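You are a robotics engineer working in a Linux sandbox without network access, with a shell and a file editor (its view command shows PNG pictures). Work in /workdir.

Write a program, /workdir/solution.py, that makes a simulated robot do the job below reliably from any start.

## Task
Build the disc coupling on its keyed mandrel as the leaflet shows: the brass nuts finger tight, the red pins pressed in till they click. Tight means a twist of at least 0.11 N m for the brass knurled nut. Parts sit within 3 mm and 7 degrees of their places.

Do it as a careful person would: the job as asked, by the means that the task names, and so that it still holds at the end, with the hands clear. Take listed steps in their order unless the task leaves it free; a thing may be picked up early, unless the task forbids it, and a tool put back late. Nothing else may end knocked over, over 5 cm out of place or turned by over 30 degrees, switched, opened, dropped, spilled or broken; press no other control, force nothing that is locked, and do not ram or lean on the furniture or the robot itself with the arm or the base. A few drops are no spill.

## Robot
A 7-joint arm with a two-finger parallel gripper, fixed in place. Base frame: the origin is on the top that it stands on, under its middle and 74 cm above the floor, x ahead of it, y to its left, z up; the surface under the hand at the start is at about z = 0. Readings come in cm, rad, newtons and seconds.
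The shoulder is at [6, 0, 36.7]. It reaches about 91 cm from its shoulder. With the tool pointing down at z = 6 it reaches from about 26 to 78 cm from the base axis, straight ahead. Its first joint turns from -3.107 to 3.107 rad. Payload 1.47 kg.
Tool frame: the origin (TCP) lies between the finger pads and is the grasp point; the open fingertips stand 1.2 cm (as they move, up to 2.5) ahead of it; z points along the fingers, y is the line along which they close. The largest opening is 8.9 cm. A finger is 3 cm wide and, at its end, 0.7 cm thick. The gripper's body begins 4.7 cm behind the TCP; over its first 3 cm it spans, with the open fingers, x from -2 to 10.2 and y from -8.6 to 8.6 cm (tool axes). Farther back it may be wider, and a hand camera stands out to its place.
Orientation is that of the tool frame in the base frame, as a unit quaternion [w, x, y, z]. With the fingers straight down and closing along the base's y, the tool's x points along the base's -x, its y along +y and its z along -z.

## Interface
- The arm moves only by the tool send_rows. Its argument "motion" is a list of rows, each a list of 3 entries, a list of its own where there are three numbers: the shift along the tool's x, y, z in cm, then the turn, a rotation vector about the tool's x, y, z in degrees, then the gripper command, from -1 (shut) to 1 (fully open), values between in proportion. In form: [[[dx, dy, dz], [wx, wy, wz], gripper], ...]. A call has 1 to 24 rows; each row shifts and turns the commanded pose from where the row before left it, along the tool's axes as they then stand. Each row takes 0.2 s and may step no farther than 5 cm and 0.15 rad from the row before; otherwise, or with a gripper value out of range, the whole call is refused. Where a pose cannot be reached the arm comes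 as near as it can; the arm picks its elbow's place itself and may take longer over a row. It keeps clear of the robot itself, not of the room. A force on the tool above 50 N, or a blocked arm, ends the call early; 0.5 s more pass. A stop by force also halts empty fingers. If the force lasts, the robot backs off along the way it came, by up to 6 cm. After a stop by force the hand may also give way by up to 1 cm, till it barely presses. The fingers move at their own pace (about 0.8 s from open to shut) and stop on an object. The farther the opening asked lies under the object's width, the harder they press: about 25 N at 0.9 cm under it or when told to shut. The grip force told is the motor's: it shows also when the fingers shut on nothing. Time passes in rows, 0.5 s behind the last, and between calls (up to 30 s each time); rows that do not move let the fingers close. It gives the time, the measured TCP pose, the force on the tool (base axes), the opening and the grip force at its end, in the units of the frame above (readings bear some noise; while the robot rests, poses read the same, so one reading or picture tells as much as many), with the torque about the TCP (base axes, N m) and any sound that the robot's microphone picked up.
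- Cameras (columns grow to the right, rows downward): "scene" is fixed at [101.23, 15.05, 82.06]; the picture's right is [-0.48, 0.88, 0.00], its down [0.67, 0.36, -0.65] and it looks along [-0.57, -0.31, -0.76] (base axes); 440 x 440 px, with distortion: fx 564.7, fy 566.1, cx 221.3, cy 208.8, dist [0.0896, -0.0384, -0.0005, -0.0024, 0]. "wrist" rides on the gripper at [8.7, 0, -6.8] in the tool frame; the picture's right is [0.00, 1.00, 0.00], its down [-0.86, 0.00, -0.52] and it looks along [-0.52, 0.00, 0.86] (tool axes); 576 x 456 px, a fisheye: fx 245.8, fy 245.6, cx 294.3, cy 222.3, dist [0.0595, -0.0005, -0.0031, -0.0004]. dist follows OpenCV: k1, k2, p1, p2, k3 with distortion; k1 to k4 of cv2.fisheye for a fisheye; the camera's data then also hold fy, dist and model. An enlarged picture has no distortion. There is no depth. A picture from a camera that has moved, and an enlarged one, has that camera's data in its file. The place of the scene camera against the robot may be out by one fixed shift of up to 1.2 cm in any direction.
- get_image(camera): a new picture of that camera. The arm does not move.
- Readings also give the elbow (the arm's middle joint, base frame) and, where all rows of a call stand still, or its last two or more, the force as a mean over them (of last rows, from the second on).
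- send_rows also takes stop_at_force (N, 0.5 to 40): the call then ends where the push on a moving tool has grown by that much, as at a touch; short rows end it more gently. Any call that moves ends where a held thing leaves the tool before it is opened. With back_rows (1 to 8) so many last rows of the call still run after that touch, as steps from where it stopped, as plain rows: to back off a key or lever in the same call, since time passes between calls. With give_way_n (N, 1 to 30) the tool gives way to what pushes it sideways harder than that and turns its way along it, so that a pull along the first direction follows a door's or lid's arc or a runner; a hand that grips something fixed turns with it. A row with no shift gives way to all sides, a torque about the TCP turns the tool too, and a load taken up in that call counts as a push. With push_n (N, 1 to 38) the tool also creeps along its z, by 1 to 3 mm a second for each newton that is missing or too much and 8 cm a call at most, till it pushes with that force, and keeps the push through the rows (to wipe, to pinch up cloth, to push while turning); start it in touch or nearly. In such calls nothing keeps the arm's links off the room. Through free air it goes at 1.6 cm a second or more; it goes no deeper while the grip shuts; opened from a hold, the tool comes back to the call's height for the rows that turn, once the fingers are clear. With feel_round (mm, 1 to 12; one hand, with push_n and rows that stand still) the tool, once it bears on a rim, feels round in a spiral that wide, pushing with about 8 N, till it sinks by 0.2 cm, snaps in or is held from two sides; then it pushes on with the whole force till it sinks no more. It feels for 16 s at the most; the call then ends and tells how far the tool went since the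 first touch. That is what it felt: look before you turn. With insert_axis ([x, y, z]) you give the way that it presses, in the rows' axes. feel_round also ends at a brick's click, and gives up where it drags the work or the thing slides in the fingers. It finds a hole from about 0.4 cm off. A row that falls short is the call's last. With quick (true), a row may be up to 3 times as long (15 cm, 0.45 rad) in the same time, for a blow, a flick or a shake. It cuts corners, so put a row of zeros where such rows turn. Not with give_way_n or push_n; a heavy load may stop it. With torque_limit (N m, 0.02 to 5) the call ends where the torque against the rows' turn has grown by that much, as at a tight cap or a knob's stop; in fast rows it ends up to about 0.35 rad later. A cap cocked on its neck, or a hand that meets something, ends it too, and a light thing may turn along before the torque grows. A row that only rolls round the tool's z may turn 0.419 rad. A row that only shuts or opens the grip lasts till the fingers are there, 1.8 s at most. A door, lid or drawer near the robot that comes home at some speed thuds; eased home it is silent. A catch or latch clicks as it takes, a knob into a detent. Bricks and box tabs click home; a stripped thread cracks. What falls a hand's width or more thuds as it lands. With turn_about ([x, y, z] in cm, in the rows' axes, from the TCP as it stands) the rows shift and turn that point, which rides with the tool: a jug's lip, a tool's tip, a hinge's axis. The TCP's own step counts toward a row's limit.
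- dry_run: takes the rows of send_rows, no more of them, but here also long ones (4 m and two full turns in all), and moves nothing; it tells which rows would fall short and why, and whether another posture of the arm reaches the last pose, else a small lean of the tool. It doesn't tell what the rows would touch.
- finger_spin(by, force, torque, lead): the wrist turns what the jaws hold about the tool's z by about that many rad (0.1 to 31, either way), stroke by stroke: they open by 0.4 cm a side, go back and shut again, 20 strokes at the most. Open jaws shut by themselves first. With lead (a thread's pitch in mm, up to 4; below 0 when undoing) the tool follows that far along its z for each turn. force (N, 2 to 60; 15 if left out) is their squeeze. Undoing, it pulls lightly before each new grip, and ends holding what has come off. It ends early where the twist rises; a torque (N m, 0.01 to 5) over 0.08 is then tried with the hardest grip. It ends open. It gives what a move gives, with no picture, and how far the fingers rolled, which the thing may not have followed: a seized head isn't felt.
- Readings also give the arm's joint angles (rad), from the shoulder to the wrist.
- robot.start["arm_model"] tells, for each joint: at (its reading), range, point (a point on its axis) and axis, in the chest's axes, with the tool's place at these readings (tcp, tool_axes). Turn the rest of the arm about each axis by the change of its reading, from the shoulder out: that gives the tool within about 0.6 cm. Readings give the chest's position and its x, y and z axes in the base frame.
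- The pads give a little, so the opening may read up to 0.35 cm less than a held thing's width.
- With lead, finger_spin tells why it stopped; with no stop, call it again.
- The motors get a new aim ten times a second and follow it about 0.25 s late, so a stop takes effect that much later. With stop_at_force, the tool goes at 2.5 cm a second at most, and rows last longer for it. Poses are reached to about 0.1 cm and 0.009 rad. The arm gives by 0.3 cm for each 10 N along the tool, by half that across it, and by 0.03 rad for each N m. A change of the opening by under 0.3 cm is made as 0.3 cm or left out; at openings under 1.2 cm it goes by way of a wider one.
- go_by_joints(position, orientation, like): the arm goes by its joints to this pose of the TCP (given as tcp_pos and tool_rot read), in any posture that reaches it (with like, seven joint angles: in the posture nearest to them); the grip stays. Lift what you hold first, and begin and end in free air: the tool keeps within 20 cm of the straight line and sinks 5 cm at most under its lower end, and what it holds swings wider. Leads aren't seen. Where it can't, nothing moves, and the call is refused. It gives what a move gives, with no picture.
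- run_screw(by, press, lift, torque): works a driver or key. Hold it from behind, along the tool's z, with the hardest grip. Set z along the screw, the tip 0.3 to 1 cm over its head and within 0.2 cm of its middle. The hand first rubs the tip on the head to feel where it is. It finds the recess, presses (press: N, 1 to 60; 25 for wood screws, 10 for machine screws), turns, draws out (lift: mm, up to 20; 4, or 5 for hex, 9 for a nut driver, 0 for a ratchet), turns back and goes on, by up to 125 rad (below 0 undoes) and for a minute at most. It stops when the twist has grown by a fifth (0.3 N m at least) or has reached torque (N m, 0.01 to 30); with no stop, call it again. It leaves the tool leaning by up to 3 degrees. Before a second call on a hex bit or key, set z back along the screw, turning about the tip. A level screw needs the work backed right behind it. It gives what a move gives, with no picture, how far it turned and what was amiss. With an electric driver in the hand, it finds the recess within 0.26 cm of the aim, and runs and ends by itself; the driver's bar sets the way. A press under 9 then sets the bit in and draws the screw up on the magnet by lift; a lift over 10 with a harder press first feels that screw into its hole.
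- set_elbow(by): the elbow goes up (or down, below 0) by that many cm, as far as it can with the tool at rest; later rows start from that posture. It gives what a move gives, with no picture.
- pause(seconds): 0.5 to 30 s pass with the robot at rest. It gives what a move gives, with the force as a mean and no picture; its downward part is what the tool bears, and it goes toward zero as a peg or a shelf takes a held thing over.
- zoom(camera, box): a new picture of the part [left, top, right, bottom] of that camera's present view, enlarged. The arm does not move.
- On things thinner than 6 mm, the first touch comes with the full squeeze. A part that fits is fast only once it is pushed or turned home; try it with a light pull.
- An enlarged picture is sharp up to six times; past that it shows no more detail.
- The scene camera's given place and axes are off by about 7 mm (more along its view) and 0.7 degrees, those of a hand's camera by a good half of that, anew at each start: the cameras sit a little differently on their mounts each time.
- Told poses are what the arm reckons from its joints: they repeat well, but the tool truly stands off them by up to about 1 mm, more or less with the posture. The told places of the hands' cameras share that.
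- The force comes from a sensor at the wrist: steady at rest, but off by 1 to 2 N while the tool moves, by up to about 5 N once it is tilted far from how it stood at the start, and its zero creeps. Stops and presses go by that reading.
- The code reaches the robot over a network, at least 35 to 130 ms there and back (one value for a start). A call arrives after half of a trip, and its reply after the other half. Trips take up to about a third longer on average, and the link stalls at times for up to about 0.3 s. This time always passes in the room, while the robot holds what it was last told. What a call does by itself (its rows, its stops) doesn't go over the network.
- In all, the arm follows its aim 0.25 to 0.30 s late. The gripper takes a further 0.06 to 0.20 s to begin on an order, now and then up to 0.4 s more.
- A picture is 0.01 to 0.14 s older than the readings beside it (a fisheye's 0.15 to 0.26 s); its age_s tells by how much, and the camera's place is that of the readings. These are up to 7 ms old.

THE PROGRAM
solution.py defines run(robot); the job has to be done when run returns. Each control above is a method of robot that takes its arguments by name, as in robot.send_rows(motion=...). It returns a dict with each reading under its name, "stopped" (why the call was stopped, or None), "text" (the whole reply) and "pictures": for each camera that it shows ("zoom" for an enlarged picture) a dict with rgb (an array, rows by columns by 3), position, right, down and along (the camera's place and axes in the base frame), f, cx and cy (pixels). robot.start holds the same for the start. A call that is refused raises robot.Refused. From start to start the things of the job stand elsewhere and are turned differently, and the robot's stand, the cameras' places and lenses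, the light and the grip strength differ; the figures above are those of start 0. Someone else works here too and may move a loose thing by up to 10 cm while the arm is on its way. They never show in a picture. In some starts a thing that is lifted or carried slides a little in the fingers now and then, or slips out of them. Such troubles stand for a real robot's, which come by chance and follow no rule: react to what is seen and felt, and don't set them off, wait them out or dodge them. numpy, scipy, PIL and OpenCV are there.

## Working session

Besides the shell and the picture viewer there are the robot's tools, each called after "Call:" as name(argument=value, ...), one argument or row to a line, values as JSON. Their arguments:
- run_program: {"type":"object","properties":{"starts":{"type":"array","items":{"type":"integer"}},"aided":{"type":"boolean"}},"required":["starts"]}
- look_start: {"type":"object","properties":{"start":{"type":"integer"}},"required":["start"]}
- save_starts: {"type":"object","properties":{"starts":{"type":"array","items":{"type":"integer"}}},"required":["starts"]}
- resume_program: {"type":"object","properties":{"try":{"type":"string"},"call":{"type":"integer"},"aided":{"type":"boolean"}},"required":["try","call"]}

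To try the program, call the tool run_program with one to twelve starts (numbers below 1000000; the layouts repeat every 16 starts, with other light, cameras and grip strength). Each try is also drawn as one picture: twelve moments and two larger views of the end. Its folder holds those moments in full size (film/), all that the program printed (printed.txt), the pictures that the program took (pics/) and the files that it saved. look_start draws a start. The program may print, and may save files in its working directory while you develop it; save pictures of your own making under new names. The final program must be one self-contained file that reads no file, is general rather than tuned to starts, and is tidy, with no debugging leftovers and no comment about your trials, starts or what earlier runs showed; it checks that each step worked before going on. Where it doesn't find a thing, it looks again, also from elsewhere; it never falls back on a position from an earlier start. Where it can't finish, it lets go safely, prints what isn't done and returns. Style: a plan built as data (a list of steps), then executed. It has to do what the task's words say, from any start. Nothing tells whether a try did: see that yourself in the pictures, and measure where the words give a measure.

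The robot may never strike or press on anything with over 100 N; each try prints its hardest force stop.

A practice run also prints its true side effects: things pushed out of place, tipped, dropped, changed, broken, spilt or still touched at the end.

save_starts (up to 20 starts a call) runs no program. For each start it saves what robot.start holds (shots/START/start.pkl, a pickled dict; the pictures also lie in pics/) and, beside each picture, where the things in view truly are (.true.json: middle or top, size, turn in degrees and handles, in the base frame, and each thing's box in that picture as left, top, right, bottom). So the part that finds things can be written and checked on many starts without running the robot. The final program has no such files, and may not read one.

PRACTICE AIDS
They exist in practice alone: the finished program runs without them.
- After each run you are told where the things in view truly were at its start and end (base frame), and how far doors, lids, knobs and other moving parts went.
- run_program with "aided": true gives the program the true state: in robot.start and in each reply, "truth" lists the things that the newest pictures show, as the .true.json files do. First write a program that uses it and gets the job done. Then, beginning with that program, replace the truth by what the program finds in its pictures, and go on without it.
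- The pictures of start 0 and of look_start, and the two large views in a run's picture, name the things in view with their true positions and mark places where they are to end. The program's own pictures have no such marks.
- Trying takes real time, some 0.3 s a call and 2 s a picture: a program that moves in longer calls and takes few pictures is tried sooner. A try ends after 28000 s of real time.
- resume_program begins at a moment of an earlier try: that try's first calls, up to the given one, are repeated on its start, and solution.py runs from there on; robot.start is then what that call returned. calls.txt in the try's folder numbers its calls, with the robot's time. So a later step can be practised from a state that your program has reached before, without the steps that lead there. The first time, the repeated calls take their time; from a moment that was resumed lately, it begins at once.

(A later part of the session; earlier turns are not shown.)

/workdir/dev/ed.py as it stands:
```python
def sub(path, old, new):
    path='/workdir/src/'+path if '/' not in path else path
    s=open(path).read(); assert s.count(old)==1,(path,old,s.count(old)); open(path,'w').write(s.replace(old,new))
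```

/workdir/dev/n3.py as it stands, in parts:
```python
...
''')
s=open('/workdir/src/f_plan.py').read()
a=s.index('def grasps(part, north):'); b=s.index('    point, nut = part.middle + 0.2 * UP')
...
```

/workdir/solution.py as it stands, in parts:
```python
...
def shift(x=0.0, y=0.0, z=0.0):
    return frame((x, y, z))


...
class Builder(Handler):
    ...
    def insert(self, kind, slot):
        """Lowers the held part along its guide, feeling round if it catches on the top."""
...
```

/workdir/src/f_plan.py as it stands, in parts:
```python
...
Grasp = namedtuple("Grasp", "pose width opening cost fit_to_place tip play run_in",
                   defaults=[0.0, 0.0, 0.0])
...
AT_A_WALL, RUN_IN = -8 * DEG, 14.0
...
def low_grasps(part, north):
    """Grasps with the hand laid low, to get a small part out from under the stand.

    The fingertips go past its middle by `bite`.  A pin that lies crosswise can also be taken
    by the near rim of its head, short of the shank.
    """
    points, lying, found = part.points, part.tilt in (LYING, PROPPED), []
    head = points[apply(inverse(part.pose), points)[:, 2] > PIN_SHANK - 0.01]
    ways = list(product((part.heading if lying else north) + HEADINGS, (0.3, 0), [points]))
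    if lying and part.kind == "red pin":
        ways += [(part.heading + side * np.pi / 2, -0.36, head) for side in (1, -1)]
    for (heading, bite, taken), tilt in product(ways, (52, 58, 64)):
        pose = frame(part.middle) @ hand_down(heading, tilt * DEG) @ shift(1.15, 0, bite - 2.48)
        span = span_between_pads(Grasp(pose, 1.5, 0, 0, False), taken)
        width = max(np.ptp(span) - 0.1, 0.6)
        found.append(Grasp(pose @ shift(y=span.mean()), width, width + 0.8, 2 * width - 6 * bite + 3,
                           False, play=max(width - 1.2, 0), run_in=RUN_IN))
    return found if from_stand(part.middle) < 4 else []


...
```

View /workdir/runs/036_start2008/film.png

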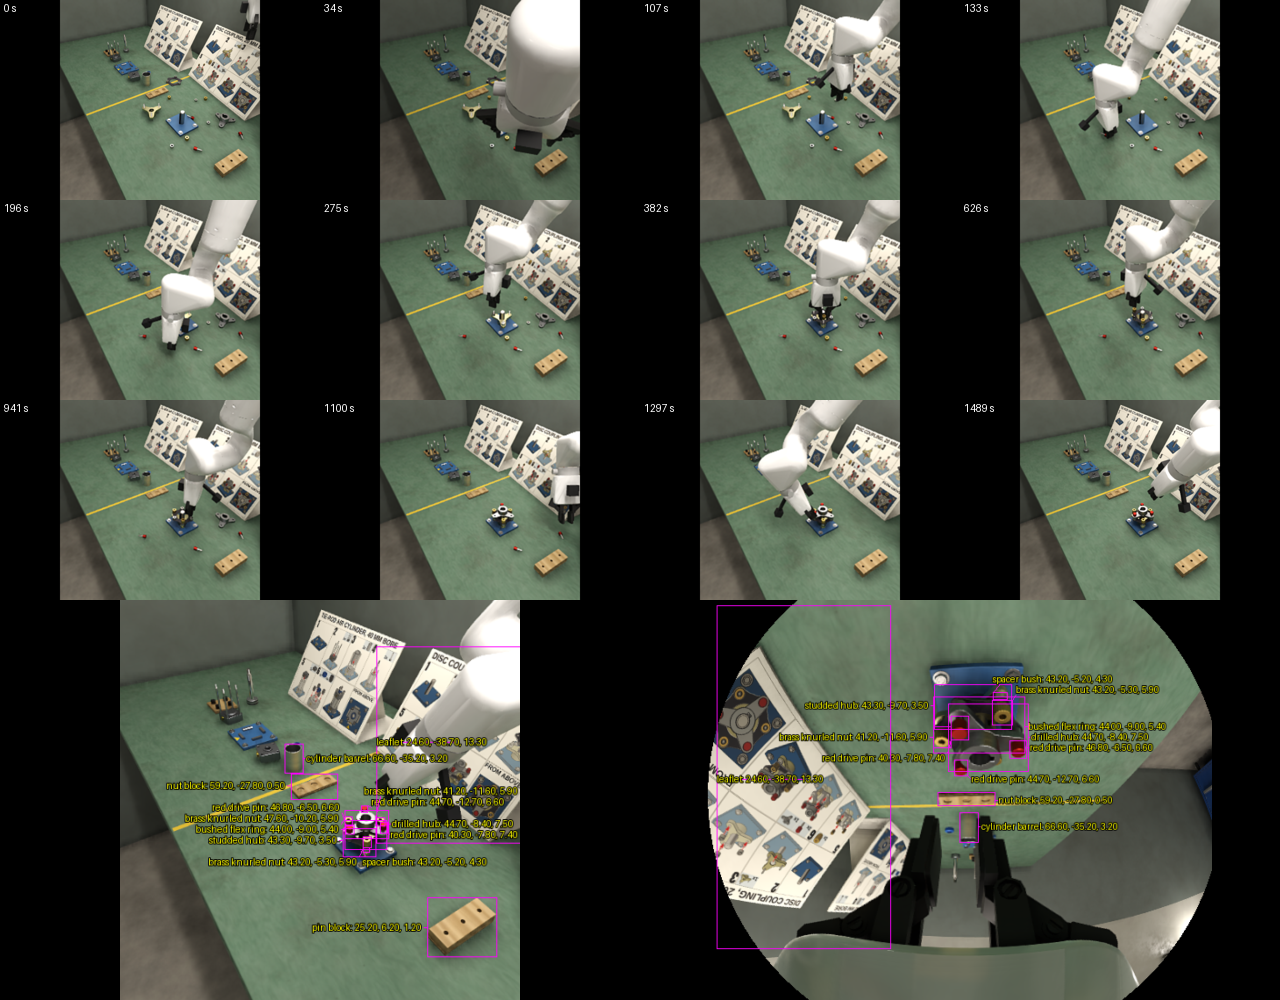

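```bash
cd /workdir; cut -c1-230 runs/036_start2008/trace.txt
```

```text
1 resumed [('studded hub', 0), ('spacer bush', 0), ('spacer bush', 1), ('spacer bush', 2), ('flex ring', 0), ('brass nut', 0), ('brass nut', 1), ('brass nut', 2), ('drilled hub', 0), ('red pin', 0), ('red pin', 2)]
27 looked again {} [('red p', 90, [11.5, -7.1, 0.7])]
27 STEP insert red pin 3
27 relocate red pin [11.51 -7.15 0.70] [(np.float64(5.3), 'low_grasps')]
33 pinpoint red pin 0.88 [0.21 -0.48 -0.00] 90 90
37 at grasp [-0.01 0.02 0.05 0.001 0.000 -0.002] [0.70 0.40 0.00]
38 shut 1.37 1.30 [0.78 0.37 -0.09]
38 lifted [0.78 0.37 -0.09] 1.37
46 set down red pin [0.02 0.03 -0.07] [-0.20 0.00 1.90] None [49.88 7.39 2.65]
49 fetch red pin 1 2.06
53 pinpoint red pin 0.81 [-0.02 0.04 -0.00] 90 90
56 at grasp [0.01 -0.08 -0.04 0.000 -0.001 0.007] [0.80 0.30 -0.60]
57 shut 1.37 1.40 [0.64 0.05 -0.31]
58 lifted [0.60 0.30 -0.80] 1.37
66 held red pin 0.97 [-0.01 0.02 0.03 0.002 -0.002 -0.001] 0.98 [-0.01 0.01 0.03 0.001 -0.005 -0.010] 1.37
67 stack drilled hub 0.84 [-0.01 0.18 0.06 -0.002 -0.002 -0.053]
70 held red pin 0.97 [-0.00 0.00 -0.01 -0.001 -0.000 -0.000] 0.97 [0.00 0.00 -0.01 -0.000 -0.001 -0.002] 1.37
71 stack drilled hub 0.85 [-0.03 0.18 0.06 -0.002 -0.003 0.000]
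73 poised [-0.02 0.01 2.21] [0.70 0.00 -0.30]
74 entered [0.04 -0.03 0.82] [0.20 -0.80 2.40] None
78 stack drilled hub 0.73 [0.00 0.11 0.05 -0.003 -0.002 -0.004]
78 sighting red pin 0.91 [-0.00 -0.00 -0.09 -0.006 -0.002 0.000] height 0.81
```

```bash
cd /workdir; cat dev/strip.py; sed -n 1,80p dev/mock.py
```

```text
"""Builds the final, self-contained solution.py from src/ without the trace calls."""
import ast, glob, sys
src = ''.join(open(f).read() for f in sorted(glob.glob('/workdir/src/[a-z]_*.py')))
drop = set()
for node in ast.walk(ast.parse(src)):
    if isinstance(node, ast.Expr) and isinstance(node.value, ast.Call) and getattr(node.value.func, 'id', '') == 'trace':
        drop |= set(range(node.lineno, node.end_lineno + 1))
out = ''.join(l for k, l in enumerate(src.splitlines(True), 1) if k not in drop)
ast.parse(out); assert 'trace' not in out
open(sys.argv[1] if len(sys.argv) > 1 else '/workdir/solution.py', 'w').write(out)
for k, l in enumerate(out.splitlines(), 1):
    if len(l) > 100: print('long', k, len(l), l.strip()[:60])
print(len(out.splitlines()), 'lines')
from load import *
import time,sys,types,traceback
from k8 import bench_of
class Refused(Exception): pass
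class Fake:
    Refused=Refused
    def __init__(s,start):
        s.start=start; s.K=Kinematics(start); s.j=np.array(start['joint angles']); s.pose=pose_of(start); s.op=8.87; s.n=0; s.spun=0; s.b=None
    def reply(s,**k):
        x,y,z,w=Rotation.from_matrix(s.pose[:3,:3]).as_quat(); s.n+=1
        return {'tool_rot':[w,x,y,z],'tcp_pos':s.pose[:3,3].copy(),'joint angles':s.j,'opening':s.op,'wrist_force':[0,0,0],'stopped':None,'text':'','time_s':0,**k}
    def send_rows(s,motion,stop_at_force=None,torque_limit=None):
        assert 1<=len(motion)<=24
        for d,w,g in motion:
            assert np.linalg.norm(d)<=5 and np.linalg.norm(w)*DEG<=.15 and -1<=g<=1
            p=s.pose@twist(np.array([*d,*(np.array(w)*DEG)]))
            if stop_at_force and stop_at_force>=20: return s.reply(heard='snap',stopped='force')
            j=s.K.follow(p,s.j)
            if j is None:
                s.K.high+=.06; j=s.K.follow(p,s.j); s.K.high-=.06
            if j is None: s.notes.append(f'SHORT {p[:3,3].round(1)} {p[:3,2].round(2)} {s.j.round(2)} {s.K.descend(p[None],s.j[None])[0].round(2)}'); return s.reply(stopped='fell short')
            s.pose,s.j=p,j
            want=(g+1)/2*8.9
            if want<s.op and not s.b.load:
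                f=sys._getframe(); w=0
                while f:
                    if f.f_code.co_name=='pick' and want==0: w=f.f_locals['hold'].width
                    f=f.f_back
                s.op=max(want,w)
            elif want>s.op or not s.b.load: s.op=want
        return s.reply()
    def dry_run(s,motion):
        p,j=s.pose,s.j
        for d,w,g in motion:
            for k in range(5):
                p=p@twist(np.array([*d,*(np.array(w)*DEG)])/5); j=s.K.follow(p,j)
                if j is None: s.notes.append('DRY'); return {'would fall short':[1]}
        return {}
    def pause(s,seconds): return s.reply()
    def go_by_joints(s,position,orientation,like):
        s.j=np.array(like); s.pose=s.K.forward(s.j[None])[0][0]; return s.reply()
    def finger_spin(s,by,**k):
        s.op=2.45
        return s.reply(text='rose to the torque' if by==14 else '')
def one(seed):
    bench,K=bench_of(seed); log=pickle.load(open(survey_dir(seed)+'/log.pkl','rb'))
    r=Fake(log[0][2]); r.notes=notes=[]
    def trace(*a,**k):
        if a[0] in('relocate','SETBACK'): notes.append(f'{a[0]} {a[1]}')
        if a[0]=='fetch': notes.append(f'{a[1][:3]}{a[2]}:{a[3]:.1f}')
    core.trace=trace
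    core.Arm.close_up=lambda *a,**k: types.SimpleNamespace(blockers=[])
    core.locate=core.refine=lambda body,*a,**k: Fit(body.pose,.9)
    core.identify=lambda *a,**k: Fit(None,0)
    import os
    mode=os.environ.get('FALL')
    if mode:
        rs=np.random.RandomState(seed)
        for p in bench.loose:
            if p.kind in STANCES and (p.kind in WAIST or p.kind=='studded hub') and p.tilt!=PROPPED and gap(p.pose,bench.mandrel.pose)>9:
                t=rs.choice([t for t in STANCES[p.kind] if t and t!=PROPPED]); p.pose=resting(p.kind,p.middle*[1,1,0],rs.rand()*6.28,float(t)).pose
    def look(b):
        notes.append('LOOK')
        p=b.bench.loose[-1]; p.pose=levelled(p.pose) if p.kind=='studded hub' else resting(p.kind,p.middle*[1,1,0],p.heading,90).pose
    def survey(b): b.bench=bench; r.b=b
    core.PLAN[0]=Step('s',survey,())
    core.Scout.look_again=look
    old=core.Scout.__dict__.get('_is',core.Scout.is_seated); core.Scout._is=old
    def is_seated(b,part,allow,lean=0):
        if allow<.36 and JOINTS[part.kind].release: part.pose=b.bench.seat(part.kind,part.slot)
        return old(b,part,allow,lean)
    core.Scout.is_seated=is_seated
    t=time.time()
    try: core.run(r)
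    except Exception: notes.append(traceback.format_exc())
    return f'{seed} {time.time()-t:.0f}s calls {r.n} '+' '.join(notes)
if __name__=='__main__':
  from multiprocessing import Pool
  cv2.setNumThreads(1)
  for l in Pool(2,maxtasksperchild=1).imap(one,list(map(int,sys.argv[1:])) or range(16)): print(l,flush=True)
```

```bash
cd /workdir; python dev/strip.py; python -m pyflakes solution.py 2>&1 | head; cd dev; time timeout 560 python mock.py 2>&1 | cut -c1-420
```

```text
long 1686 101 found.append(Grasp(pose @ shift(y=span.mean()), width, width
2503 lines
python3.13: No module named pyflakes
0 60s calls 432 stu0:1.0 spa0:2.1 spa1:2.3 spa2:5.2 fle0:0.2 bra0:0.1 bra1:1.8 relocate brass nut bra2:0.0 dri0:0.4 relocate red pin red0:1.8 relocate red pin red2:1.3 relocate red pin red1:1.9
1 45s calls 377 stu0:0.8 spa0:2.1 spa1:2.1 spa2:4.4 fle0:0.2 bra0:0.1 bra1:0.1 bra2:1.0 dri0:0.3 red0:3.2 red2:4.4 relocate red pin red1:1.8
2 58s calls 387 relocate spacer bush stu0:0.9 spa0:2.2 spa1:2.0 spa2:2.0 fle0:0.1 bra0:0.2 bra1:0.1 bra2:0.9 dri0:0.5 red0:1.6 red2:2.1 relocate red pin red1:1.7
3 64s calls 431 relocate spacer bush stu0:0.8 spa0:2.1 spa1:2.2 spa2:4.1 fle0:0.1 bra0:0.2 bra1:0.4 bra2:3.1 dri0:0.3 relocate red pin red0:1.7 relocate red pin red2:3.1 relocate red pin red1:1.9
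4 50s calls 371 stu0:0.7 spa0:2.1 spa1:2.0 spa2:2.7 fle0:0.7 bra0:0.2 bra1:0.1 bra2:0.4 dri0:0.2 red0:1.6 red2:1.9 relocate red pin red1:1.7
5 57s calls 387 stu0:1.0 spa0:2.1 spa1:2.0 spa2:2.3 fle0:0.1 bra0:0.2 bra1:0.0 bra2:0.1 dri0:0.4 red0:2.2 relocate red pin red2:2.6 relocate red pin red1:2.1
6 63s calls 422 stu0:1.1 spa0:2.1 spa2:2.1 spa1:2.8 fle0:0.3 bra0:0.2 bra2:0.2 bra1:0.1 dri0:1.6 red0:1.2 relocate red pin red2:1.6 red1:1.4 relocate red pin red2:1.4
7 61s calls 413 stu0:0.8 spa0:2.2 spa1:2.0 spa2:4.6 fle0:0.2 bra0:0.2 bra1:0.0 bra2:0.2 dri0:0.1 relocate red pin red0:1.1 relocate red pin red2:1.1 relocate red pin red1:1.3
8 62s calls 405 relocate red pin stu0:0.8 spa2:2.1 spa1:2.0 spa0:2.1 fle0:0.2 bra2:0.1 bra1:0.2 bra0:0.9 dri0:0.7 red2:3.0 relocate red pin red0:1.2 relocate red pin red1:2.4
9 45s calls 378 stu0:0.9 spa0:2.1 spa1:2.1 spa2:4.2 fle0:0.1 bra0:0.2 bra1:0.2 bra2:0.3 dri0:0.4 red0:1.6 red2:2.0 relocate red pin red1:2.3
10 51s calls 412 stu0:0.8 spa2:2.1 spa1:2.2 spa0:4.0 fle0:0.1 bra2:0.2 bra1:0.2 relocate brass nut bra0:0.1 dri0:0.2 red2:3.5 relocate red pin red0:1.5 relocate red pin red1:2.0
11 58s calls 416 stu0:0.9 spa0:2.1 spa1:2.0 relocate spacer bush spa2:2.1 fle0:1.0 bra0:0.2 bra1:0.0 bra2:0.2 dri0:0.3 red0:3.4 relocate red pin red2:1.2 relocate red pin red1:3.1
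12 44s calls 369 stu0:0.9 spa0:2.5 spa1:3.9 spa2:4.4 fle0:0.2 bra0:0.1 bra1:0.0 bra2:0.2 dri0:0.1 red0:2.1 red2:4.1 relocate red pin red1:2.6
13 46s calls 391 relocate red pin stu0:0.9 spa0:2.2 spa1:2.3 spa2:2.5 fle0:0.2 bra0:0.2 bra1:0.1 bra2:0.9 dri0:0.4 red0:0.9 red2:3.6 relocate red pin red1:3.2
14 67s calls 407 relocate red pin relocate red pin relocate red pin stu0:0.9 spa0:2.2 spa1:2.0 spa2:2.2 fle0:0.2 bra0:0.2 bra1:0.0 bra2:0.2 dri0:0.1 red0:1.0 red2:1.3 red1:1.9
15 69s calls 426 relocate spacer bush relocate red pin stu0:0.9 spa0:2.1 spa2:2.0 spa1:2.0 fle0:0.2 bra0:0.2 bra2:0.3 bra1:0.6 dri0:0.3 red0:2.9 relocate red pin red1:1.0 relocate red pin red2:1.6
real	7m41.771s
user	14m27.567s
sys	0m12.222s
```

```bash
cd /workdir; python - <<'E'
import sys; sys.path.insert(0,'dev')
from ed import sub
sub('src/f_plan.py','''        found.append(Grasp(pose @ shift(y=span.mean()), width, width + 0.8, 2 * width - 6 * bite + 3,
                           False, play=max(width - 1.2, 0), run_in=RUN_IN))
''','''        cost, play = 2 * width - 6 * bite + 3, max(width - 1.2, 0)
        found.append(Grasp(pose @ shift(y=span.mean()), width, width + 0.8, cost, False,
                           play=play, run_in=RUN_IN))
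''')
E
cat dev/ed.py; python dev/strip.py; python - <<'E'
import ast,re,collections
src=open('/workdir/solution.py').read(); t=ast.parse(src)
names=collections.Counter(re.findall(r'[A-Za-z_][A-Za-z_0-9]*',src))
for n in ast.walk(t):
    if isinstance(n,(ast.FunctionDef,ast.ClassDef)) and names[n.name]<2: print('unused def',n.name)
    if isinstance(n,ast.Name) and isinstance(n.ctx,ast.Store) and names[n.id]<2: print('unused',n.id)
    if isinstance(n,ast.alias) and names[n.name.split('.')[0]]<2 and not n.asname: print('import',n.name)
E
grep -n "cost, play" solution.py; python -c "import solution"; rm -rf __pycache__; cp -r src src_v6; cp solution.py dev/final_v6.py
```

```text
def sub(path, old, new):
    path='/workdir/src/'+path if '/' not in path else path
    s=open(path).read(); assert s.count(old)==1,(path,old,s.count(old)); open(path,'w').write(s.replace(old,new))
2504 lines
unused def run
1686:        cost, play = 2 * width - 6 * bite + 3, max(width - 1.2, 0)
```

Call:
run_program(
  starts=[3000,3001,3002,3003,3004,3005,3006,3007],
)

```text
start 3000: the program ran to its end; ended at 1274 s after 575 calls; force stops 0; side effects: none; picture: runs/037_start3000/film.png
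truly, at the start (base frame, cm): studded hub middle [57.2, -12.8, 2.5], turned 134.0 degrees; bushed flex ring middle [52.6, -40.5, 0.7], turned -123.0 degrees; drilled hub middle [27.3, -15.6, 1.4], turned 41.0 degrees; spacer bush middle [39.4, -25.9, 0.5], turned 102.0 degrees; spacer bush middle [33.1, -11.8, 0.5], turned 46.0 degrees; spacer bush middle [46.0, 3.3, 0.5], turned 179.0 degrees; brass knurled nut middle [34.9, -27.7, 0.8], turned -55.0 degrees; red drive pin middle [36.4, 2.8, 0.7], turned -100.0 degrees; brass knurled nut middle [52.3, -24.8, 0.8], turned 179.0 degrees; red drive pin middle [40.8, -13.0, 1.2], turned -141.0 degrees; brass knurled nut middle [40.9, -1.2, 0.8], turned -150.0 degrees; red drive pin middle [20.4, -7.3, 0.7], turned 107.0 degrees; leaflet middle [24.6, -38.7, 13.3], turned 130.0 degrees; nut block middle [59.2, -27.8, 0.5], turned 135.0 degrees; cylinder barrel middle [66.6, -35.2, 3.2], turned 135.0 degrees; blue wiper ring middle [68.7, -45.8, 0.5], turned -45.0 degrees
truly, at the end (base frame, cm): studded hub middle [43.3, -9.7, 3.5], turned 135.0 degrees; bushed flex ring middle [44.0, -9.1, 5.4], turned 15.0 degrees; drilled hub middle [44.7, -8.4, 7.5], turned 135.0 degrees; spacer bush middle [47.7, -10.0, 4.3], turned 133.0 degrees; brass knurled nut middle [47.7, -10.0, 5.9], turned -83.0 degrees; red drive pin middle [46.7, -6.4, 6.6], turned 27.0 degrees; brass knurled nut middle [43.0, -5.4, 5.9], turned 137.0 degrees; red drive pin middle [45.0, -12.7, 6.6], turned -8.0 degrees; brass knurled nut middle [41.3, -11.7, 5.9], turned 90.0 degrees; red drive pin middle [40.3, -8.1, 6.6], turned 131.0 degrees; pin block middle [25.2, 6.2, 1.2], turned 135.0 degrees; nut block middle [59.2, -27.8, 0.5], turned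 135.0 degrees; leaflet middle [24.6, -38.7, 13.3], turned 130.0 degrees; cylinder barrel middle [66.6, -35.2, 3.2], turned 135.0 degrees

start 3001: the program ran to its end; ended at 1186 s after 536 calls; force stops 0; side effects: none; picture: runs/037_start3001/film.png
truly, at the start (base frame, cm): studded hub middle [65.4, -7.9, 2.5], turned 74.0 degrees; bushed flex ring middle [45.3, -27.9, 0.7], turned -145.0 degrees; drilled hub middle [33.4, 1.0, 1.4], turned 134.0 degrees; spacer bush middle [33.0, 10.0, 0.5], turned 42.0 degrees; spacer bush middle [40.3, 6.5, 0.5], turned 95.0 degrees; spacer bush middle [25.4, -6.2, 0.5], turned -31.0 degrees; brass knurled nut middle [38.6, -21.6, 0.8], turned -152.0 degrees; red drive pin middle [32.4, -17.4, 0.7], turned 81.0 degrees; brass knurled nut middle [56.5, -46.0, 0.8], turned -6.0 degrees; red drive pin middle [47.4, -7.1, 0.7], turned -105.0 degrees; brass knurled nut middle [53.5, -6.3, 0.8], turned 122.0 degrees; red drive pin middle [21.0, 15.9, 0.7], turned -118.0 degrees; leaflet middle [17.0, -40.3, 13.3], turned 139.0 degrees; nut block middle [55.7, -31.3, 0.5], turned 135.0 degrees; cylinder barrel middle [63.1, -38.7, 3.2], turned 135.0 degrees; blue wiper ring middle [65.2, -49.3, 0.5], turned -45.0 degrees
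truly, at the end (base frame, cm): studded hub middle [39.8, -13.3, 3.5], turned 134.0 degrees; bushed flex ring middle [40.5, -12.6, 5.4], turned -105.0 degrees; drilled hub middle [41.1, -11.9, 7.5], turned 135.0 degrees; spacer bush middle [44.2, -13.7, 4.3], turned 11.0 degrees; brass knurled nut middle [39.5, -8.9, 5.9], turned -124.0 degrees; red drive pin middle [36.8, -11.6, 6.6], turned 131.0 degrees; brass knurled nut middle [44.1, -13.6, 5.9], turned 50.0 degrees; red drive pin middle [43.2, -9.9, 6.6], turned 14.0 degrees; brass knurled nut middle [37.8, -15.2, 5.9], turned 153.0 degrees; red drive pin middle [41.4, -16.3, 6.6], turned -46.0 degrees; pin block middle [21.7, 2.6, 1.2], turned 135.0 degrees; nut block middle [55.7, -31.3, 0.5], turned 135.0 degrees; leaflet middle [17.0, -40.3, 13.3], turned 139.0 degrees; cylinder barrel middle [63.1, -38.7, 3.2], turned 135.0 degrees
truly, parts that move: teal mailer left inner wall turns from 90 (shut) to 0 (open) degrees: 0 at the start, 0 to 0 on the way, 0 at the end; teal mailer left wall top turns from 90 (shut) to 0 (open) degrees: 0 at the start, 0 to 0 on the way, 0 at the end

start 3002: the program ran to its end; ended at 1389 s after 626 calls; force stops 0; side effects: none; picture: runs/037_start3002/film.png
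truly, at the start (base frame, cm): studded hub middle [52.9, 1.1, 2.5], turned -161.0 degrees; bushed flex ring middle [48.9, -23.8, 0.7], turned 153.0 degrees; drilled hub middle [34.4, -3.8, 1.4], turned 151.0 degrees; spacer bush middle [44.0, -31.3, 0.5], turned -82.0 degrees; spacer bush middle [50.0, -12.6, 0.5], turned -22.0 degrees; spacer bush middle [31.1, -12.7, 0.5], turned 16.0 degrees; brass knurled nut middle [43.3, -18.0, 0.8], turned 36.0 degrees; red drive pin middle [20.9, -6.9, 0.7], turned -119.0 degrees; brass knurled nut middle [36.6, -15.0, 0.8], turned 76.0 degrees; red drive pin middle [35.5, -26.5, 0.7], turned 81.0 degrees; brass knurled nut middle [70.9, -31.0, 0.8], turned 104.0 degrees; red drive pin middle [23.7, -20.4, 0.7], turned -29.0 degrees; pin block middle [25.2, 6.2, 1.2], turned 135.0 degrees
truly, at the end (base frame, cm): studded hub middle [43.3, -9.7, 3.5], turned 135.0 degrees; bushed flex ring middle [43.9, -9.0, 5.4], turned 135.0 degrees; drilled hub middle [44.6, -8.4, 7.5], turned 135.0 degrees; spacer bush middle [47.6, -10.0, 4.3], turned 31.0 degrees; brass knurled nut middle [47.6, -10.0, 5.9], turned -54.0 degrees; red drive pin middle [44.9, -12.7, 6.6], turned -37.0 degrees; brass knurled nut middle [43.0, -5.4, 5.9], turned 16.0 degrees; red drive pin middle [46.6, -6.4, 6.6], turned 65.0 degrees; brass knurled nut middle [41.3, -11.7, 5.9], turned -122.0 degrees; red drive pin middle [40.3, -8.1, 6.6], turned 148.0 degrees; pin block middle [25.2, 6.2, 1.2], turned 135.0 degrees; nut block middle [59.2, -27.8, 0.5], turned 135.0 degrees; leaflet middle [20.6, -37.2, 13.3], turned 130.0 degrees; cylinder barrel middle [66.6, -35.2, 3.2], turned 135.0 degrees
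insert red pin 2: the red pin has slipped out of the fingers

start 3003: the program ran to its end; ended at 1356 s after 619 calls; force stops 0; side effects: none; picture: runs/037_start3003/film.png
truly, at the start (base frame, cm): studded hub middle [51.6, -23.3, 2.5], turned -141.0 degrees; bushed flex ring middle [55.5, -51.8, 0.7], turned -52.0 degrees; drilled hub middle [23.1, -23.0, 1.4], turned 125.0 degrees; spacer bush middle [28.2, -29.8, 0.5], turned -6.0 degrees; spacer bush middle [12.6, -15.6, 0.5], turned 164.0 degrees; spacer bush middle [40.7, -30.1, 0.5], turned -40.0 degrees; brass knurled nut middle [32.1, -25.6, 0.8], turned 159.0 degrees; red drive pin middle [36.9, -36.8, 0.7], turned -136.0 degrees; brass knurled nut middle [53.1, -14.2, 0.8], turned -152.0 degrees; red drive pin middle [33.1, -11.1, 0.7], turned -78.0 degrees; brass knurled nut middle [45.7, -40.3, 0.8], turned -121.0 degrees; red drive pin middle [18.1, 2.5, 0.7], turned -16.0 degrees; leaflet middle [22.5, -50.2, 13.3], turned 130.0 degrees; nut block middle [55.7, -38.4, 0.5], turned 135.0 degrees; cylinder barrel middle [63.1, -45.8, 3.2], turned 135.0 degrees
truly, at the end (base frame, cm): studded hub middle [39.8, -20.3, 3.5], turned 135.0 degrees; bushed flex ring middle [40.5, -19.6, 5.4], turned 15.0 degrees; drilled hub middle [41.1, -18.9, 7.5], turned 135.0 degrees; spacer bush middle [44.2, -20.7, 4.3], turned 24.0 degrees; brass knurled nut middle [39.5, -16.0, 5.9], turned 70.0 degrees; red drive pin middle [41.5, -23.3, 6.6], turned -39.0 degrees; brass knurled nut middle [44.1, -20.6, 5.9], turned -162.0 degrees; red drive pin middle [43.1, -16.9, 6.6], turned 12.0 degrees; brass knurled nut middle [37.8, -22.4, 5.9], turned -63.0 degrees; red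 drive pin middle [36.8, -18.7, 6.6], turned -153.0 degrees; pin block middle [21.7, -4.4, 1.2], turned 135.0 degrees; nut block middle [55.7, -38.4, 0.5], turned 135.0 degrees; leaflet middle [22.5, -50.2, 13.3], turned 130.0 degrees; cylinder barrel middle [63.1, -45.8, 3.2], turned 135.0 degrees
fit the studded hub: the studded hub sits askew in the fingers

start 3004: the program ran to its end; ended at 1299 s after 544 calls; force stops 0; side effects: none; picture: runs/037_start3004/film.png
truly, at the start (base frame, cm): studded hub middle [54.3, 13.6, 2.5], turned -115.0 degrees; bushed flex ring middle [57.4, -1.7, 0.7], turned -43.0 degrees; drilled hub middle [30.1, 17.5, 1.4], turned 172.0 degrees; spacer bush middle [24.8, -1.0, 0.5], turned -110.0 degrees; spacer bush middle [31.2, -1.1, 0.5], turned 50.0 degrees; spacer bush middle [26.1, 8.8, 0.5], turned -42.0 degrees; brass knurled nut middle [46.1, 5.6, 0.8], turned 77.0 degrees; red drive pin middle [18.4, 23.2, 0.7], turned -148.0 degrees; brass knurled nut middle [56.6, 30.2, 0.8], turned -104.0 degrees; red drive pin middle [27.2, -6.6, 0.7], turned -159.0 degrees; brass knurled nut middle [36.4, 4.9, 0.8], turned -160.0 degrees; red drive pin middle [39.8, 24.8, 0.7], turned 58.0 degrees; leaflet middle [50.2, -21.7, 13.3], turned -175.0 degrees
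truly, at the end (base frame, cm): studded hub middle [42.5, 13.7, 3.5], turned -180.0 degrees; bushed flex ring middle [42.5, 14.7, 5.4], turned -60.0 degrees; drilled hub middle [42.5, 15.6, 7.5], turned -180.0 degrees; spacer bush middle [45.8, 16.6, 4.3], turned -57.0 degrees; brass knurled nut middle [39.2, 16.6, 5.9], turned 94.0 degrees; red drive pin middle [45.8, 12.8, 6.6], turned -13.0 degrees; brass knurled nut middle [42.5, 10.9, 5.9], turned 152.0 degrees; red drive pin middle [42.5, 18.5, 6.6], turned 61.0 degrees; brass knurled nut middle [45.8, 16.6, 5.9], turned -158.0 degrees; red drive pin middle [39.2, 12.8, 6.6], turned -120.0 degrees; pin block middle [18.5, 12.2, 1.2], turned 180.0 degrees; nut block middle [66.5, 12.2, 0.5], turned -180.0 degrees; leaflet middle [50.2, -21.7, 13.3], turned -175.0 degrees; cylinder barrel middle [77.0, 12.2, 3.2], turned -180.0 degrees

start 3005: the program ran to its end; ended at 1333 s after 597 calls; force stops 0; side effects: none; picture: runs/037_start3005/film.png
truly, at the start (base frame, cm): studded hub middle [43.3, -30.4, 2.5], turned 70.0 degrees; bushed flex ring middle [48.9, -12.6, 0.7], turned 66.0 degrees; drilled hub middle [31.1, -9.9, 1.4], turned 124.0 degrees; spacer bush middle [31.7, -29.0, 0.5], turned 77.0 degrees; spacer bush middle [27.9, -18.9, 0.5], turned -105.0 degrees; spacer bush middle [22.9, -17.6, 0.5], turned -84.0 degrees; brass knurled nut middle [33.9, -34.5, 0.8], turned 6.0 degrees; red drive pin middle [14.7, -20.6, 0.7], turned 97.0 degrees; brass knurled nut middle [61.2, -22.5, 0.8], turned -110.0 degrees; red drive pin middle [23.5, -27.3, 0.7], turned -60.0 degrees; brass knurled nut middle [47.6, -51.4, 0.8], turned 23.0 degrees; red drive pin middle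 [32.5, -18.0, 0.7], turned 160.0 degrees; leaflet middle [17.8, -42.0, 13.3], turned 135.0 degrees; pin block middle [18.2, -8.0, 1.2], turned 135.0 degrees; nut block middle [52.1, -41.9, 0.5], turned 135.0 degrees
truly, at the end (base frame, cm): studded hub middle [36.2, -23.8, 3.5], turned 132.0 degrees; bushed flex ring middle [36.9, -23.2, 5.4], turned 132.0 degrees; drilled hub middle [37.6, -22.5, 7.5], turned 132.0 degrees; spacer bush middle [40.6, -24.4, 4.3], turned -71.0 degrees; brass knurled nut middle [36.1, -19.5, 5.9], turned 3.0 degrees; red drive pin middle [37.7, -26.9, 6.6], turned -51.0 degrees; brass knurled nut middle [40.5, -24.4, 5.9], turned -161.0 degrees; red drive pin middle [33.3, -22.0, 6.6], turned 157.0 degrees; brass knurled nut middle [34.1, -25.7, 5.9], turned -72.0 degrees; red drive pin middle [39.7, -20.6, 6.6], turned -121.0 degrees; leaflet middle [17.8, -42.0, 13.3], turned 135.0 degrees; pin block middle [18.2, -8.0, 1.2], turned 135.0 degrees; nut block middle [52.1, -41.9, 0.5], turned 135.0 degrees; cylinder barrel middle [59.6, -49.3, 3.2], turned 135.0 degrees
fit the flex ring: the arm was stopped on its way: the held thing left the tool; the commanded pose is now the measured one

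start 3006: the program ran to its end; ended at 1626 s after 746 calls; force stops 0; side effects: none; picture: runs/037_start3006/film.png
truly, at the start (base frame, cm): studded hub middle [31.9, -40.0, 2.5], turned -159.0 degrees; bushed flex ring middle [46.8, -55.9, 0.7], turned 57.0 degrees; drilled hub middle [29.7, -17.5, 1.4], turned 125.0 degrees; spacer bush middle [51.5, -33.7, 0.5], turned 171.0 degrees; spacer bush middle [45.8, -43.3, 0.5], turned -26.0 degrees; spacer bush middle [17.9, -29.9, 0.5], turned 142.0 degrees; brass knurled nut middle [47.9, -37.9, 0.8], turned -150.0 degrees; red drive pin middle [33.0, -28.6, 0.7], turned 32.0 degrees; brass knurled nut middle [44.9, -36.0, 0.8], turned 147.0 degrees; red drive pin middle [47.1, -30.9, 0.7], turned -129.0 degrees; brass knurled nut middle [46.2, -19.6, 0.8], turned 45.0 degrees; red drive pin middle [44.4, -23.5, 1.2], turned 37.0 degrees; pin block middle [21.7, -11.5, 1.2], turned 135.0 degrees
truly, at the end (base frame, cm): studded hub middle [39.7, -27.4, 3.5], turned 134.0 degrees; bushed flex ring middle [40.4, -26.7, 5.4], turned 135.0 degrees; drilled hub middle [41.1, -26.1, 7.5], turned 135.0 degrees; spacer bush middle [44.1, -27.7, 4.3], turned 171.0 degrees; spacer bush middle [37.7, -29.4, 4.3], turned 61.0 degrees; brass knurled nut middle [44.1, -27.8, 5.9], turned -152.0 degrees; red drive pin middle [41.4, -30.4, 6.6], turned -58.0 degrees; brass knurled nut middle [37.7, -29.4, 5.9], turned 56.0 degrees; red drive pin middle [43.1, -24.0, 6.6], turned 7.0 degrees; brass knurled nut middle [39.5, -23.1, 5.9], turned -44.0 degrees; red drive pin middle [36.8, -25.7, 6.6], turned -21.0 degrees; pin block middle [21.7, -11.5, 1.2], turned 135.0 degrees; nut block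 middle [55.7, -45.4, 0.5], turned 135.0 degrees; leaflet middle [11.5, -46.0, 13.3], turned 138.0 degrees; cylinder barrel middle [63.1, -52.9, 3.2], turned 135.0 degrees
make room round the mandrel: the fingers did not close on the red pin
make room round the mandrel: the red pin has slipped out of the fingers
make room round the mandrel: the arm was stopped on its way: the held thing left the tool; the commanded pose is now the measured one
fit the studded hub: the studded hub has slipped out of the fingers
fit spacer bush 1: the fingers did not close on the spacer bush

start 3007: the program ran to its end; ended at 2327 s after 1044 calls; force stops 0; side effects: none; picture: runs/037_start3007/film.png
truly, at the start (base frame, cm): studded hub middle [16.6, -34.7, 2.5], turned -165.0 degrees; bushed flex ring middle [34.2, -38.0, 0.7], turned 81.0 degrees; drilled hub middle [10.0, -56.1, 1.4], turned 2.0 degrees; spacer bush middle [22.2, -64.2, 0.5], turned -101.0 degrees; spacer bush middle [27.8, -59.3, 0.5], turned 56.0 degrees; spacer bush middle [25.8, -47.7, 0.5], turned -12.0 degrees; brass knurled nut middle [25.6, -40.0, 0.8], turned 15.0 degrees; red drive pin middle [38.0, -65.3, 0.7], turned 93.0 degrees; brass knurled nut middle [9.8, -23.6, 0.8], turned 157.0 degrees; red drive pin middle [29.8, -48.2, 0.7], turned 126.0 degrees; brass knurled nut middle [1.9, -27.5, 0.8], turned -130.0 degrees; red drive pin middle [18.8, -52.8, 1.3], turned -96.0 degrees; pin block middle [22.8, -71.5, 1.2], turned -90.0 degrees; nut block middle [22.8, -23.5, 0.5], turned -90.0 degrees
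truly, at the end (base frame, cm): studded hub middle [21.3, -47.5, 3.5], turned -91.0 degrees; bushed flex ring middle [20.4, -47.5, 5.4], turned 29.0 degrees; drilled hub middle [19.4, -47.5, 7.5], turned -89.0 degrees; brass knurled nut middle [24.2, -47.6, 5.9], turned 75.0 degrees; red drive pin middle [38.0, -65.3, 0.7], turned 93.0 degrees; brass knurled nut middle [18.5, -44.2, 5.9], turned 23.0 degrees; red drive pin middle [29.8, -48.2, 0.7], turned 126.0 degrees; brass knurled nut middle [18.4, -50.8, 5.9], turned -134.0 degrees; red drive pin middle [0.6, -45.1, 0.7], turned 1.0 degrees; cylinder barrel middle [22.8, -13.0, 3.2], turned -90.0 degrees; blue wiper ring middle [28.8, -4.0, 0.5], turned 90.0 degrees; front cap middle [19.2, -4.5, 1.6], turned -102.0 degrees; leaflet middle [53.7, 8.5, 13.3], turned -90.0 degrees; nut block middle [22.8, -23.5, 0.5], turned -90.0 degrees
make room round the mandrel: the hand met something on its way to the red pin
make room round the mandrel: the hand met something on its way to the red pin
start brass nut 3: the arm was stopped on its way: the held thing left the tool; the commanded pose is now the measured one
fit the drilled hub: the arm was stopped on its way: the held thing left the tool; the commanded pose is now the measured one
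fit the drilled hub: no drilled hub is to be seen
fit the drilled hub: no drilled hub is to be seen
fit the drilled hub: no drilled hub is to be seen
fit the drilled hub: no drilled hub is to be seen
fit the drilled hub: no drilled hub is to be seen
fit the drilled hub: no drilled hub is to be seen
fit the drilled hub: no drilled hub is to be seen
fit the drilled hub: no drilled hub is to be seen
Not done: fit the drilled hub, insert red pin 1, press red pin 1, insert red pin 2, press red pin 2, insert red pin 3, press red pin 3, centre the coupling on the key
```

View /workdir/runs/037_start3007/film.png

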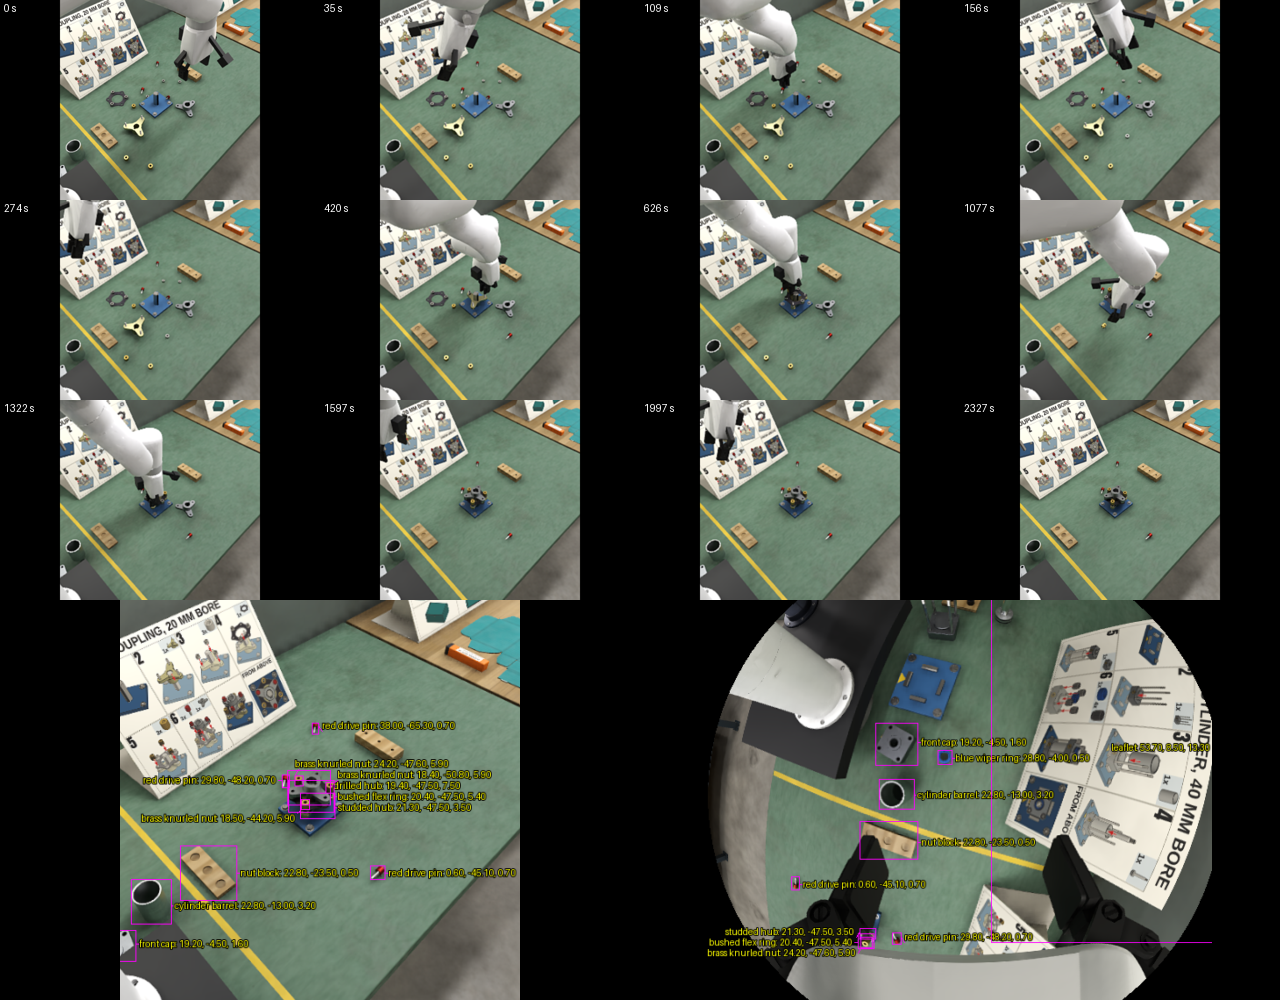

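```bash
cd /workdir; cat runs/037_start3007/printed.txt | head -20; ls runs/037_start3007/pics | wc -l; ls runs/037_start3007/; tail -30 runs/037_start3005/calls.txt; ls runs/037_start3005/pics | tail -12; awk '{print}' runs/037_start3007/calls.txt | sed -n 480,580p | paste - - - -
```

```text
make room round the mandrel: the hand met something on its way to the red pin
make room round the mandrel: the hand met something on its way to the red pin
start brass nut 3: the arm was stopped on its way: the held thing left the tool; the commanded pose is now the measured one
fit the drilled hub: the arm was stopped on its way: the held thing left the tool; the commanded pose is now the measured one
fit the drilled hub: no drilled hub is to be seen
fit the drilled hub: no drilled hub is to be seen
fit the drilled hub: no drilled hub is to be seen
fit the drilled hub: no drilled hub is to be seen
fit the drilled hub: no drilled hub is to be seen
fit the drilled hub: no drilled hub is to be seen
fit the drilled hub: no drilled hub is to be seen
fit the drilled hub: no drilled hub is to be seen
Not done: fit the drilled hub, insert red pin 1, press red pin 1, insert red pin 2, press red pin 2, insert red pin 3, press red pin 3, centre the coupling on the key
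660
calls.txt
film
film.png
pics
printed.txt
solution.py
568 1289.3 s zoom
569 1291.7 s send_rows
570 1292.8 s pause
571 1292.9 s zoom
572 1293.5 s zoom
573 1295.3 s send_rows
574 1296.3 s send_rows
575 1299.5 s send_rows
576 1300.6 s send_rows
577 1302.2 s send_rows
578 1303.3 s pause
579 1303.4 s zoom
580 1305.3 s send_rows
581 1307.2 s go_by_joints
582 1308.7 s go_by_joints
583 1309.8 s pause
584 1309.9 s zoom
585 1311.2 s send_rows
586 1312.4 s send_rows
587 1315.7 s send_rows
588 1319.5 s send_rows
589 1321.3 s send_rows
590 1322.1 s send_rows
591 1323.2 s pause
592 1323.3 s zoom
593 1325.5 s send_rows
594 1327.8 s go_by_joints
595 1328.9 s pause
596 1329.0 s zoom
597 1333.2 s send_rows
623_zoom.json
623_zoom.png
624_zoom.json
624_zoom.png
631_zoom.json
631_zoom.png
636_zoom.json
636_zoom.png
644_zoom.json
644_zoom.png
648_zoom.json
648_zoom.png
480 1111.3 s send_rows	481 1113.1 s send_rows	482 1114.1 s pause	483 1116.1 s go_by_joints
484 1117.5 s go_by_joints	485 1119.1 s go_by_joints	486 1120.6 s go_by_joints	487 1122.0 s go_by_joints
488 1123.0 s pause	489 1124.1 s pause	490 1124.1 s zoom	491 1124.6 s zoom
492 1127.1 s send_rows	493 1128.1 s pause	494 1128.2 s zoom	495 1128.6 s zoom
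496 1131.6 s send_rows	497 1132.5 s send_rows	498 1134.3 s send_rows	499 1135.7 s send_rows
500 1137.5 s send_rows	501 1138.6 s pause	502 1138.6 s zoom	503 1140.8 s send_rows
504 1142.3 s go_by_joints	505 1144.0 s go_by_joints	506 1145.6 s go_by_joints	507 1146.6 s pause
508 1146.7 s zoom	509 1149.8 s send_rows	510 1150.8 s send_rows	511 1189.5 s finger_spin
512 1190.5 s send_rows	513 1229.7 s finger_spin	514 1230.5 s send_rows	515 1269.4 s finger_spin
516 1270.1 s send_rows	517 1322.0 s finger_spin	518 1322.8 s send_rows	519 1324.2 s send_rows
520 1325.2 s pause	521 1325.3 s zoom	522 1328.5 s send_rows	523 1329.8 s go_by_joints
524 1331.1 s go_by_joints	525 1332.3 s go_by_joints	526 1333.3 s pause	527 1333.4 s zoom
528 1333.8 s dry_run	529 1336.3 s send_rows	530 1337.3 s send_rows	531 1339.1 s send_rows
532 1341.4 s send_rows	533 1344.0 s send_rows	534 1345.1 s pause	535 1346.4 s go_by_joints
536 1348.2 s go_by_joints	537 1350.2 s go_by_joints	538 1351.3 s pause	539 1353.3 s go_by_joints
540 1355.1 s go_by_joints	541 1356.2 s pause	542 1357.8 s send_rows	543 1357.8 s get_image
544 1357.9 s zoom	545 1359.4 s go_by_joints	546 1361.5 s go_by_joints	547 1362.5 s pause
548 1362.6 s get_image	549 1362.6 s zoom	550 1364.2 s go_by_joints	551 1365.2 s pause
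552 1365.3 s get_image	553 1365.3 s zoom	554 1369.0 s go_by_joints	555 1370.0 s pause
556 1370.1 s get_image	557 1370.1 s zoom	558 1372.7 s go_by_joints	559 1375.0 s go_by_joints
560 1377.3 s go_by_joints	561 1378.4 s pause	562 1378.4 s get_image	563 1378.5 s zoom
564 1380.7 s go_by_joints	565 1382.0 s go_by_joints	566 1383.0 s pause	567 1383.1 s get_image
568 1383.2 s zoom	569 1416.1 s go_by_joints	570 1418.3 s go_by_joints	571 1419.4 s pause
572 1419.4 s get_image	573 1419.5 s zoom	574 1421.6 s go_by_joints	575 1422.7 s pause
576 1422.7 s get_image	577 1422.8 s zoom	578 1425.1 s go_by_joints	579 1426.1 s pause
580 1426.2 s get_image			
```

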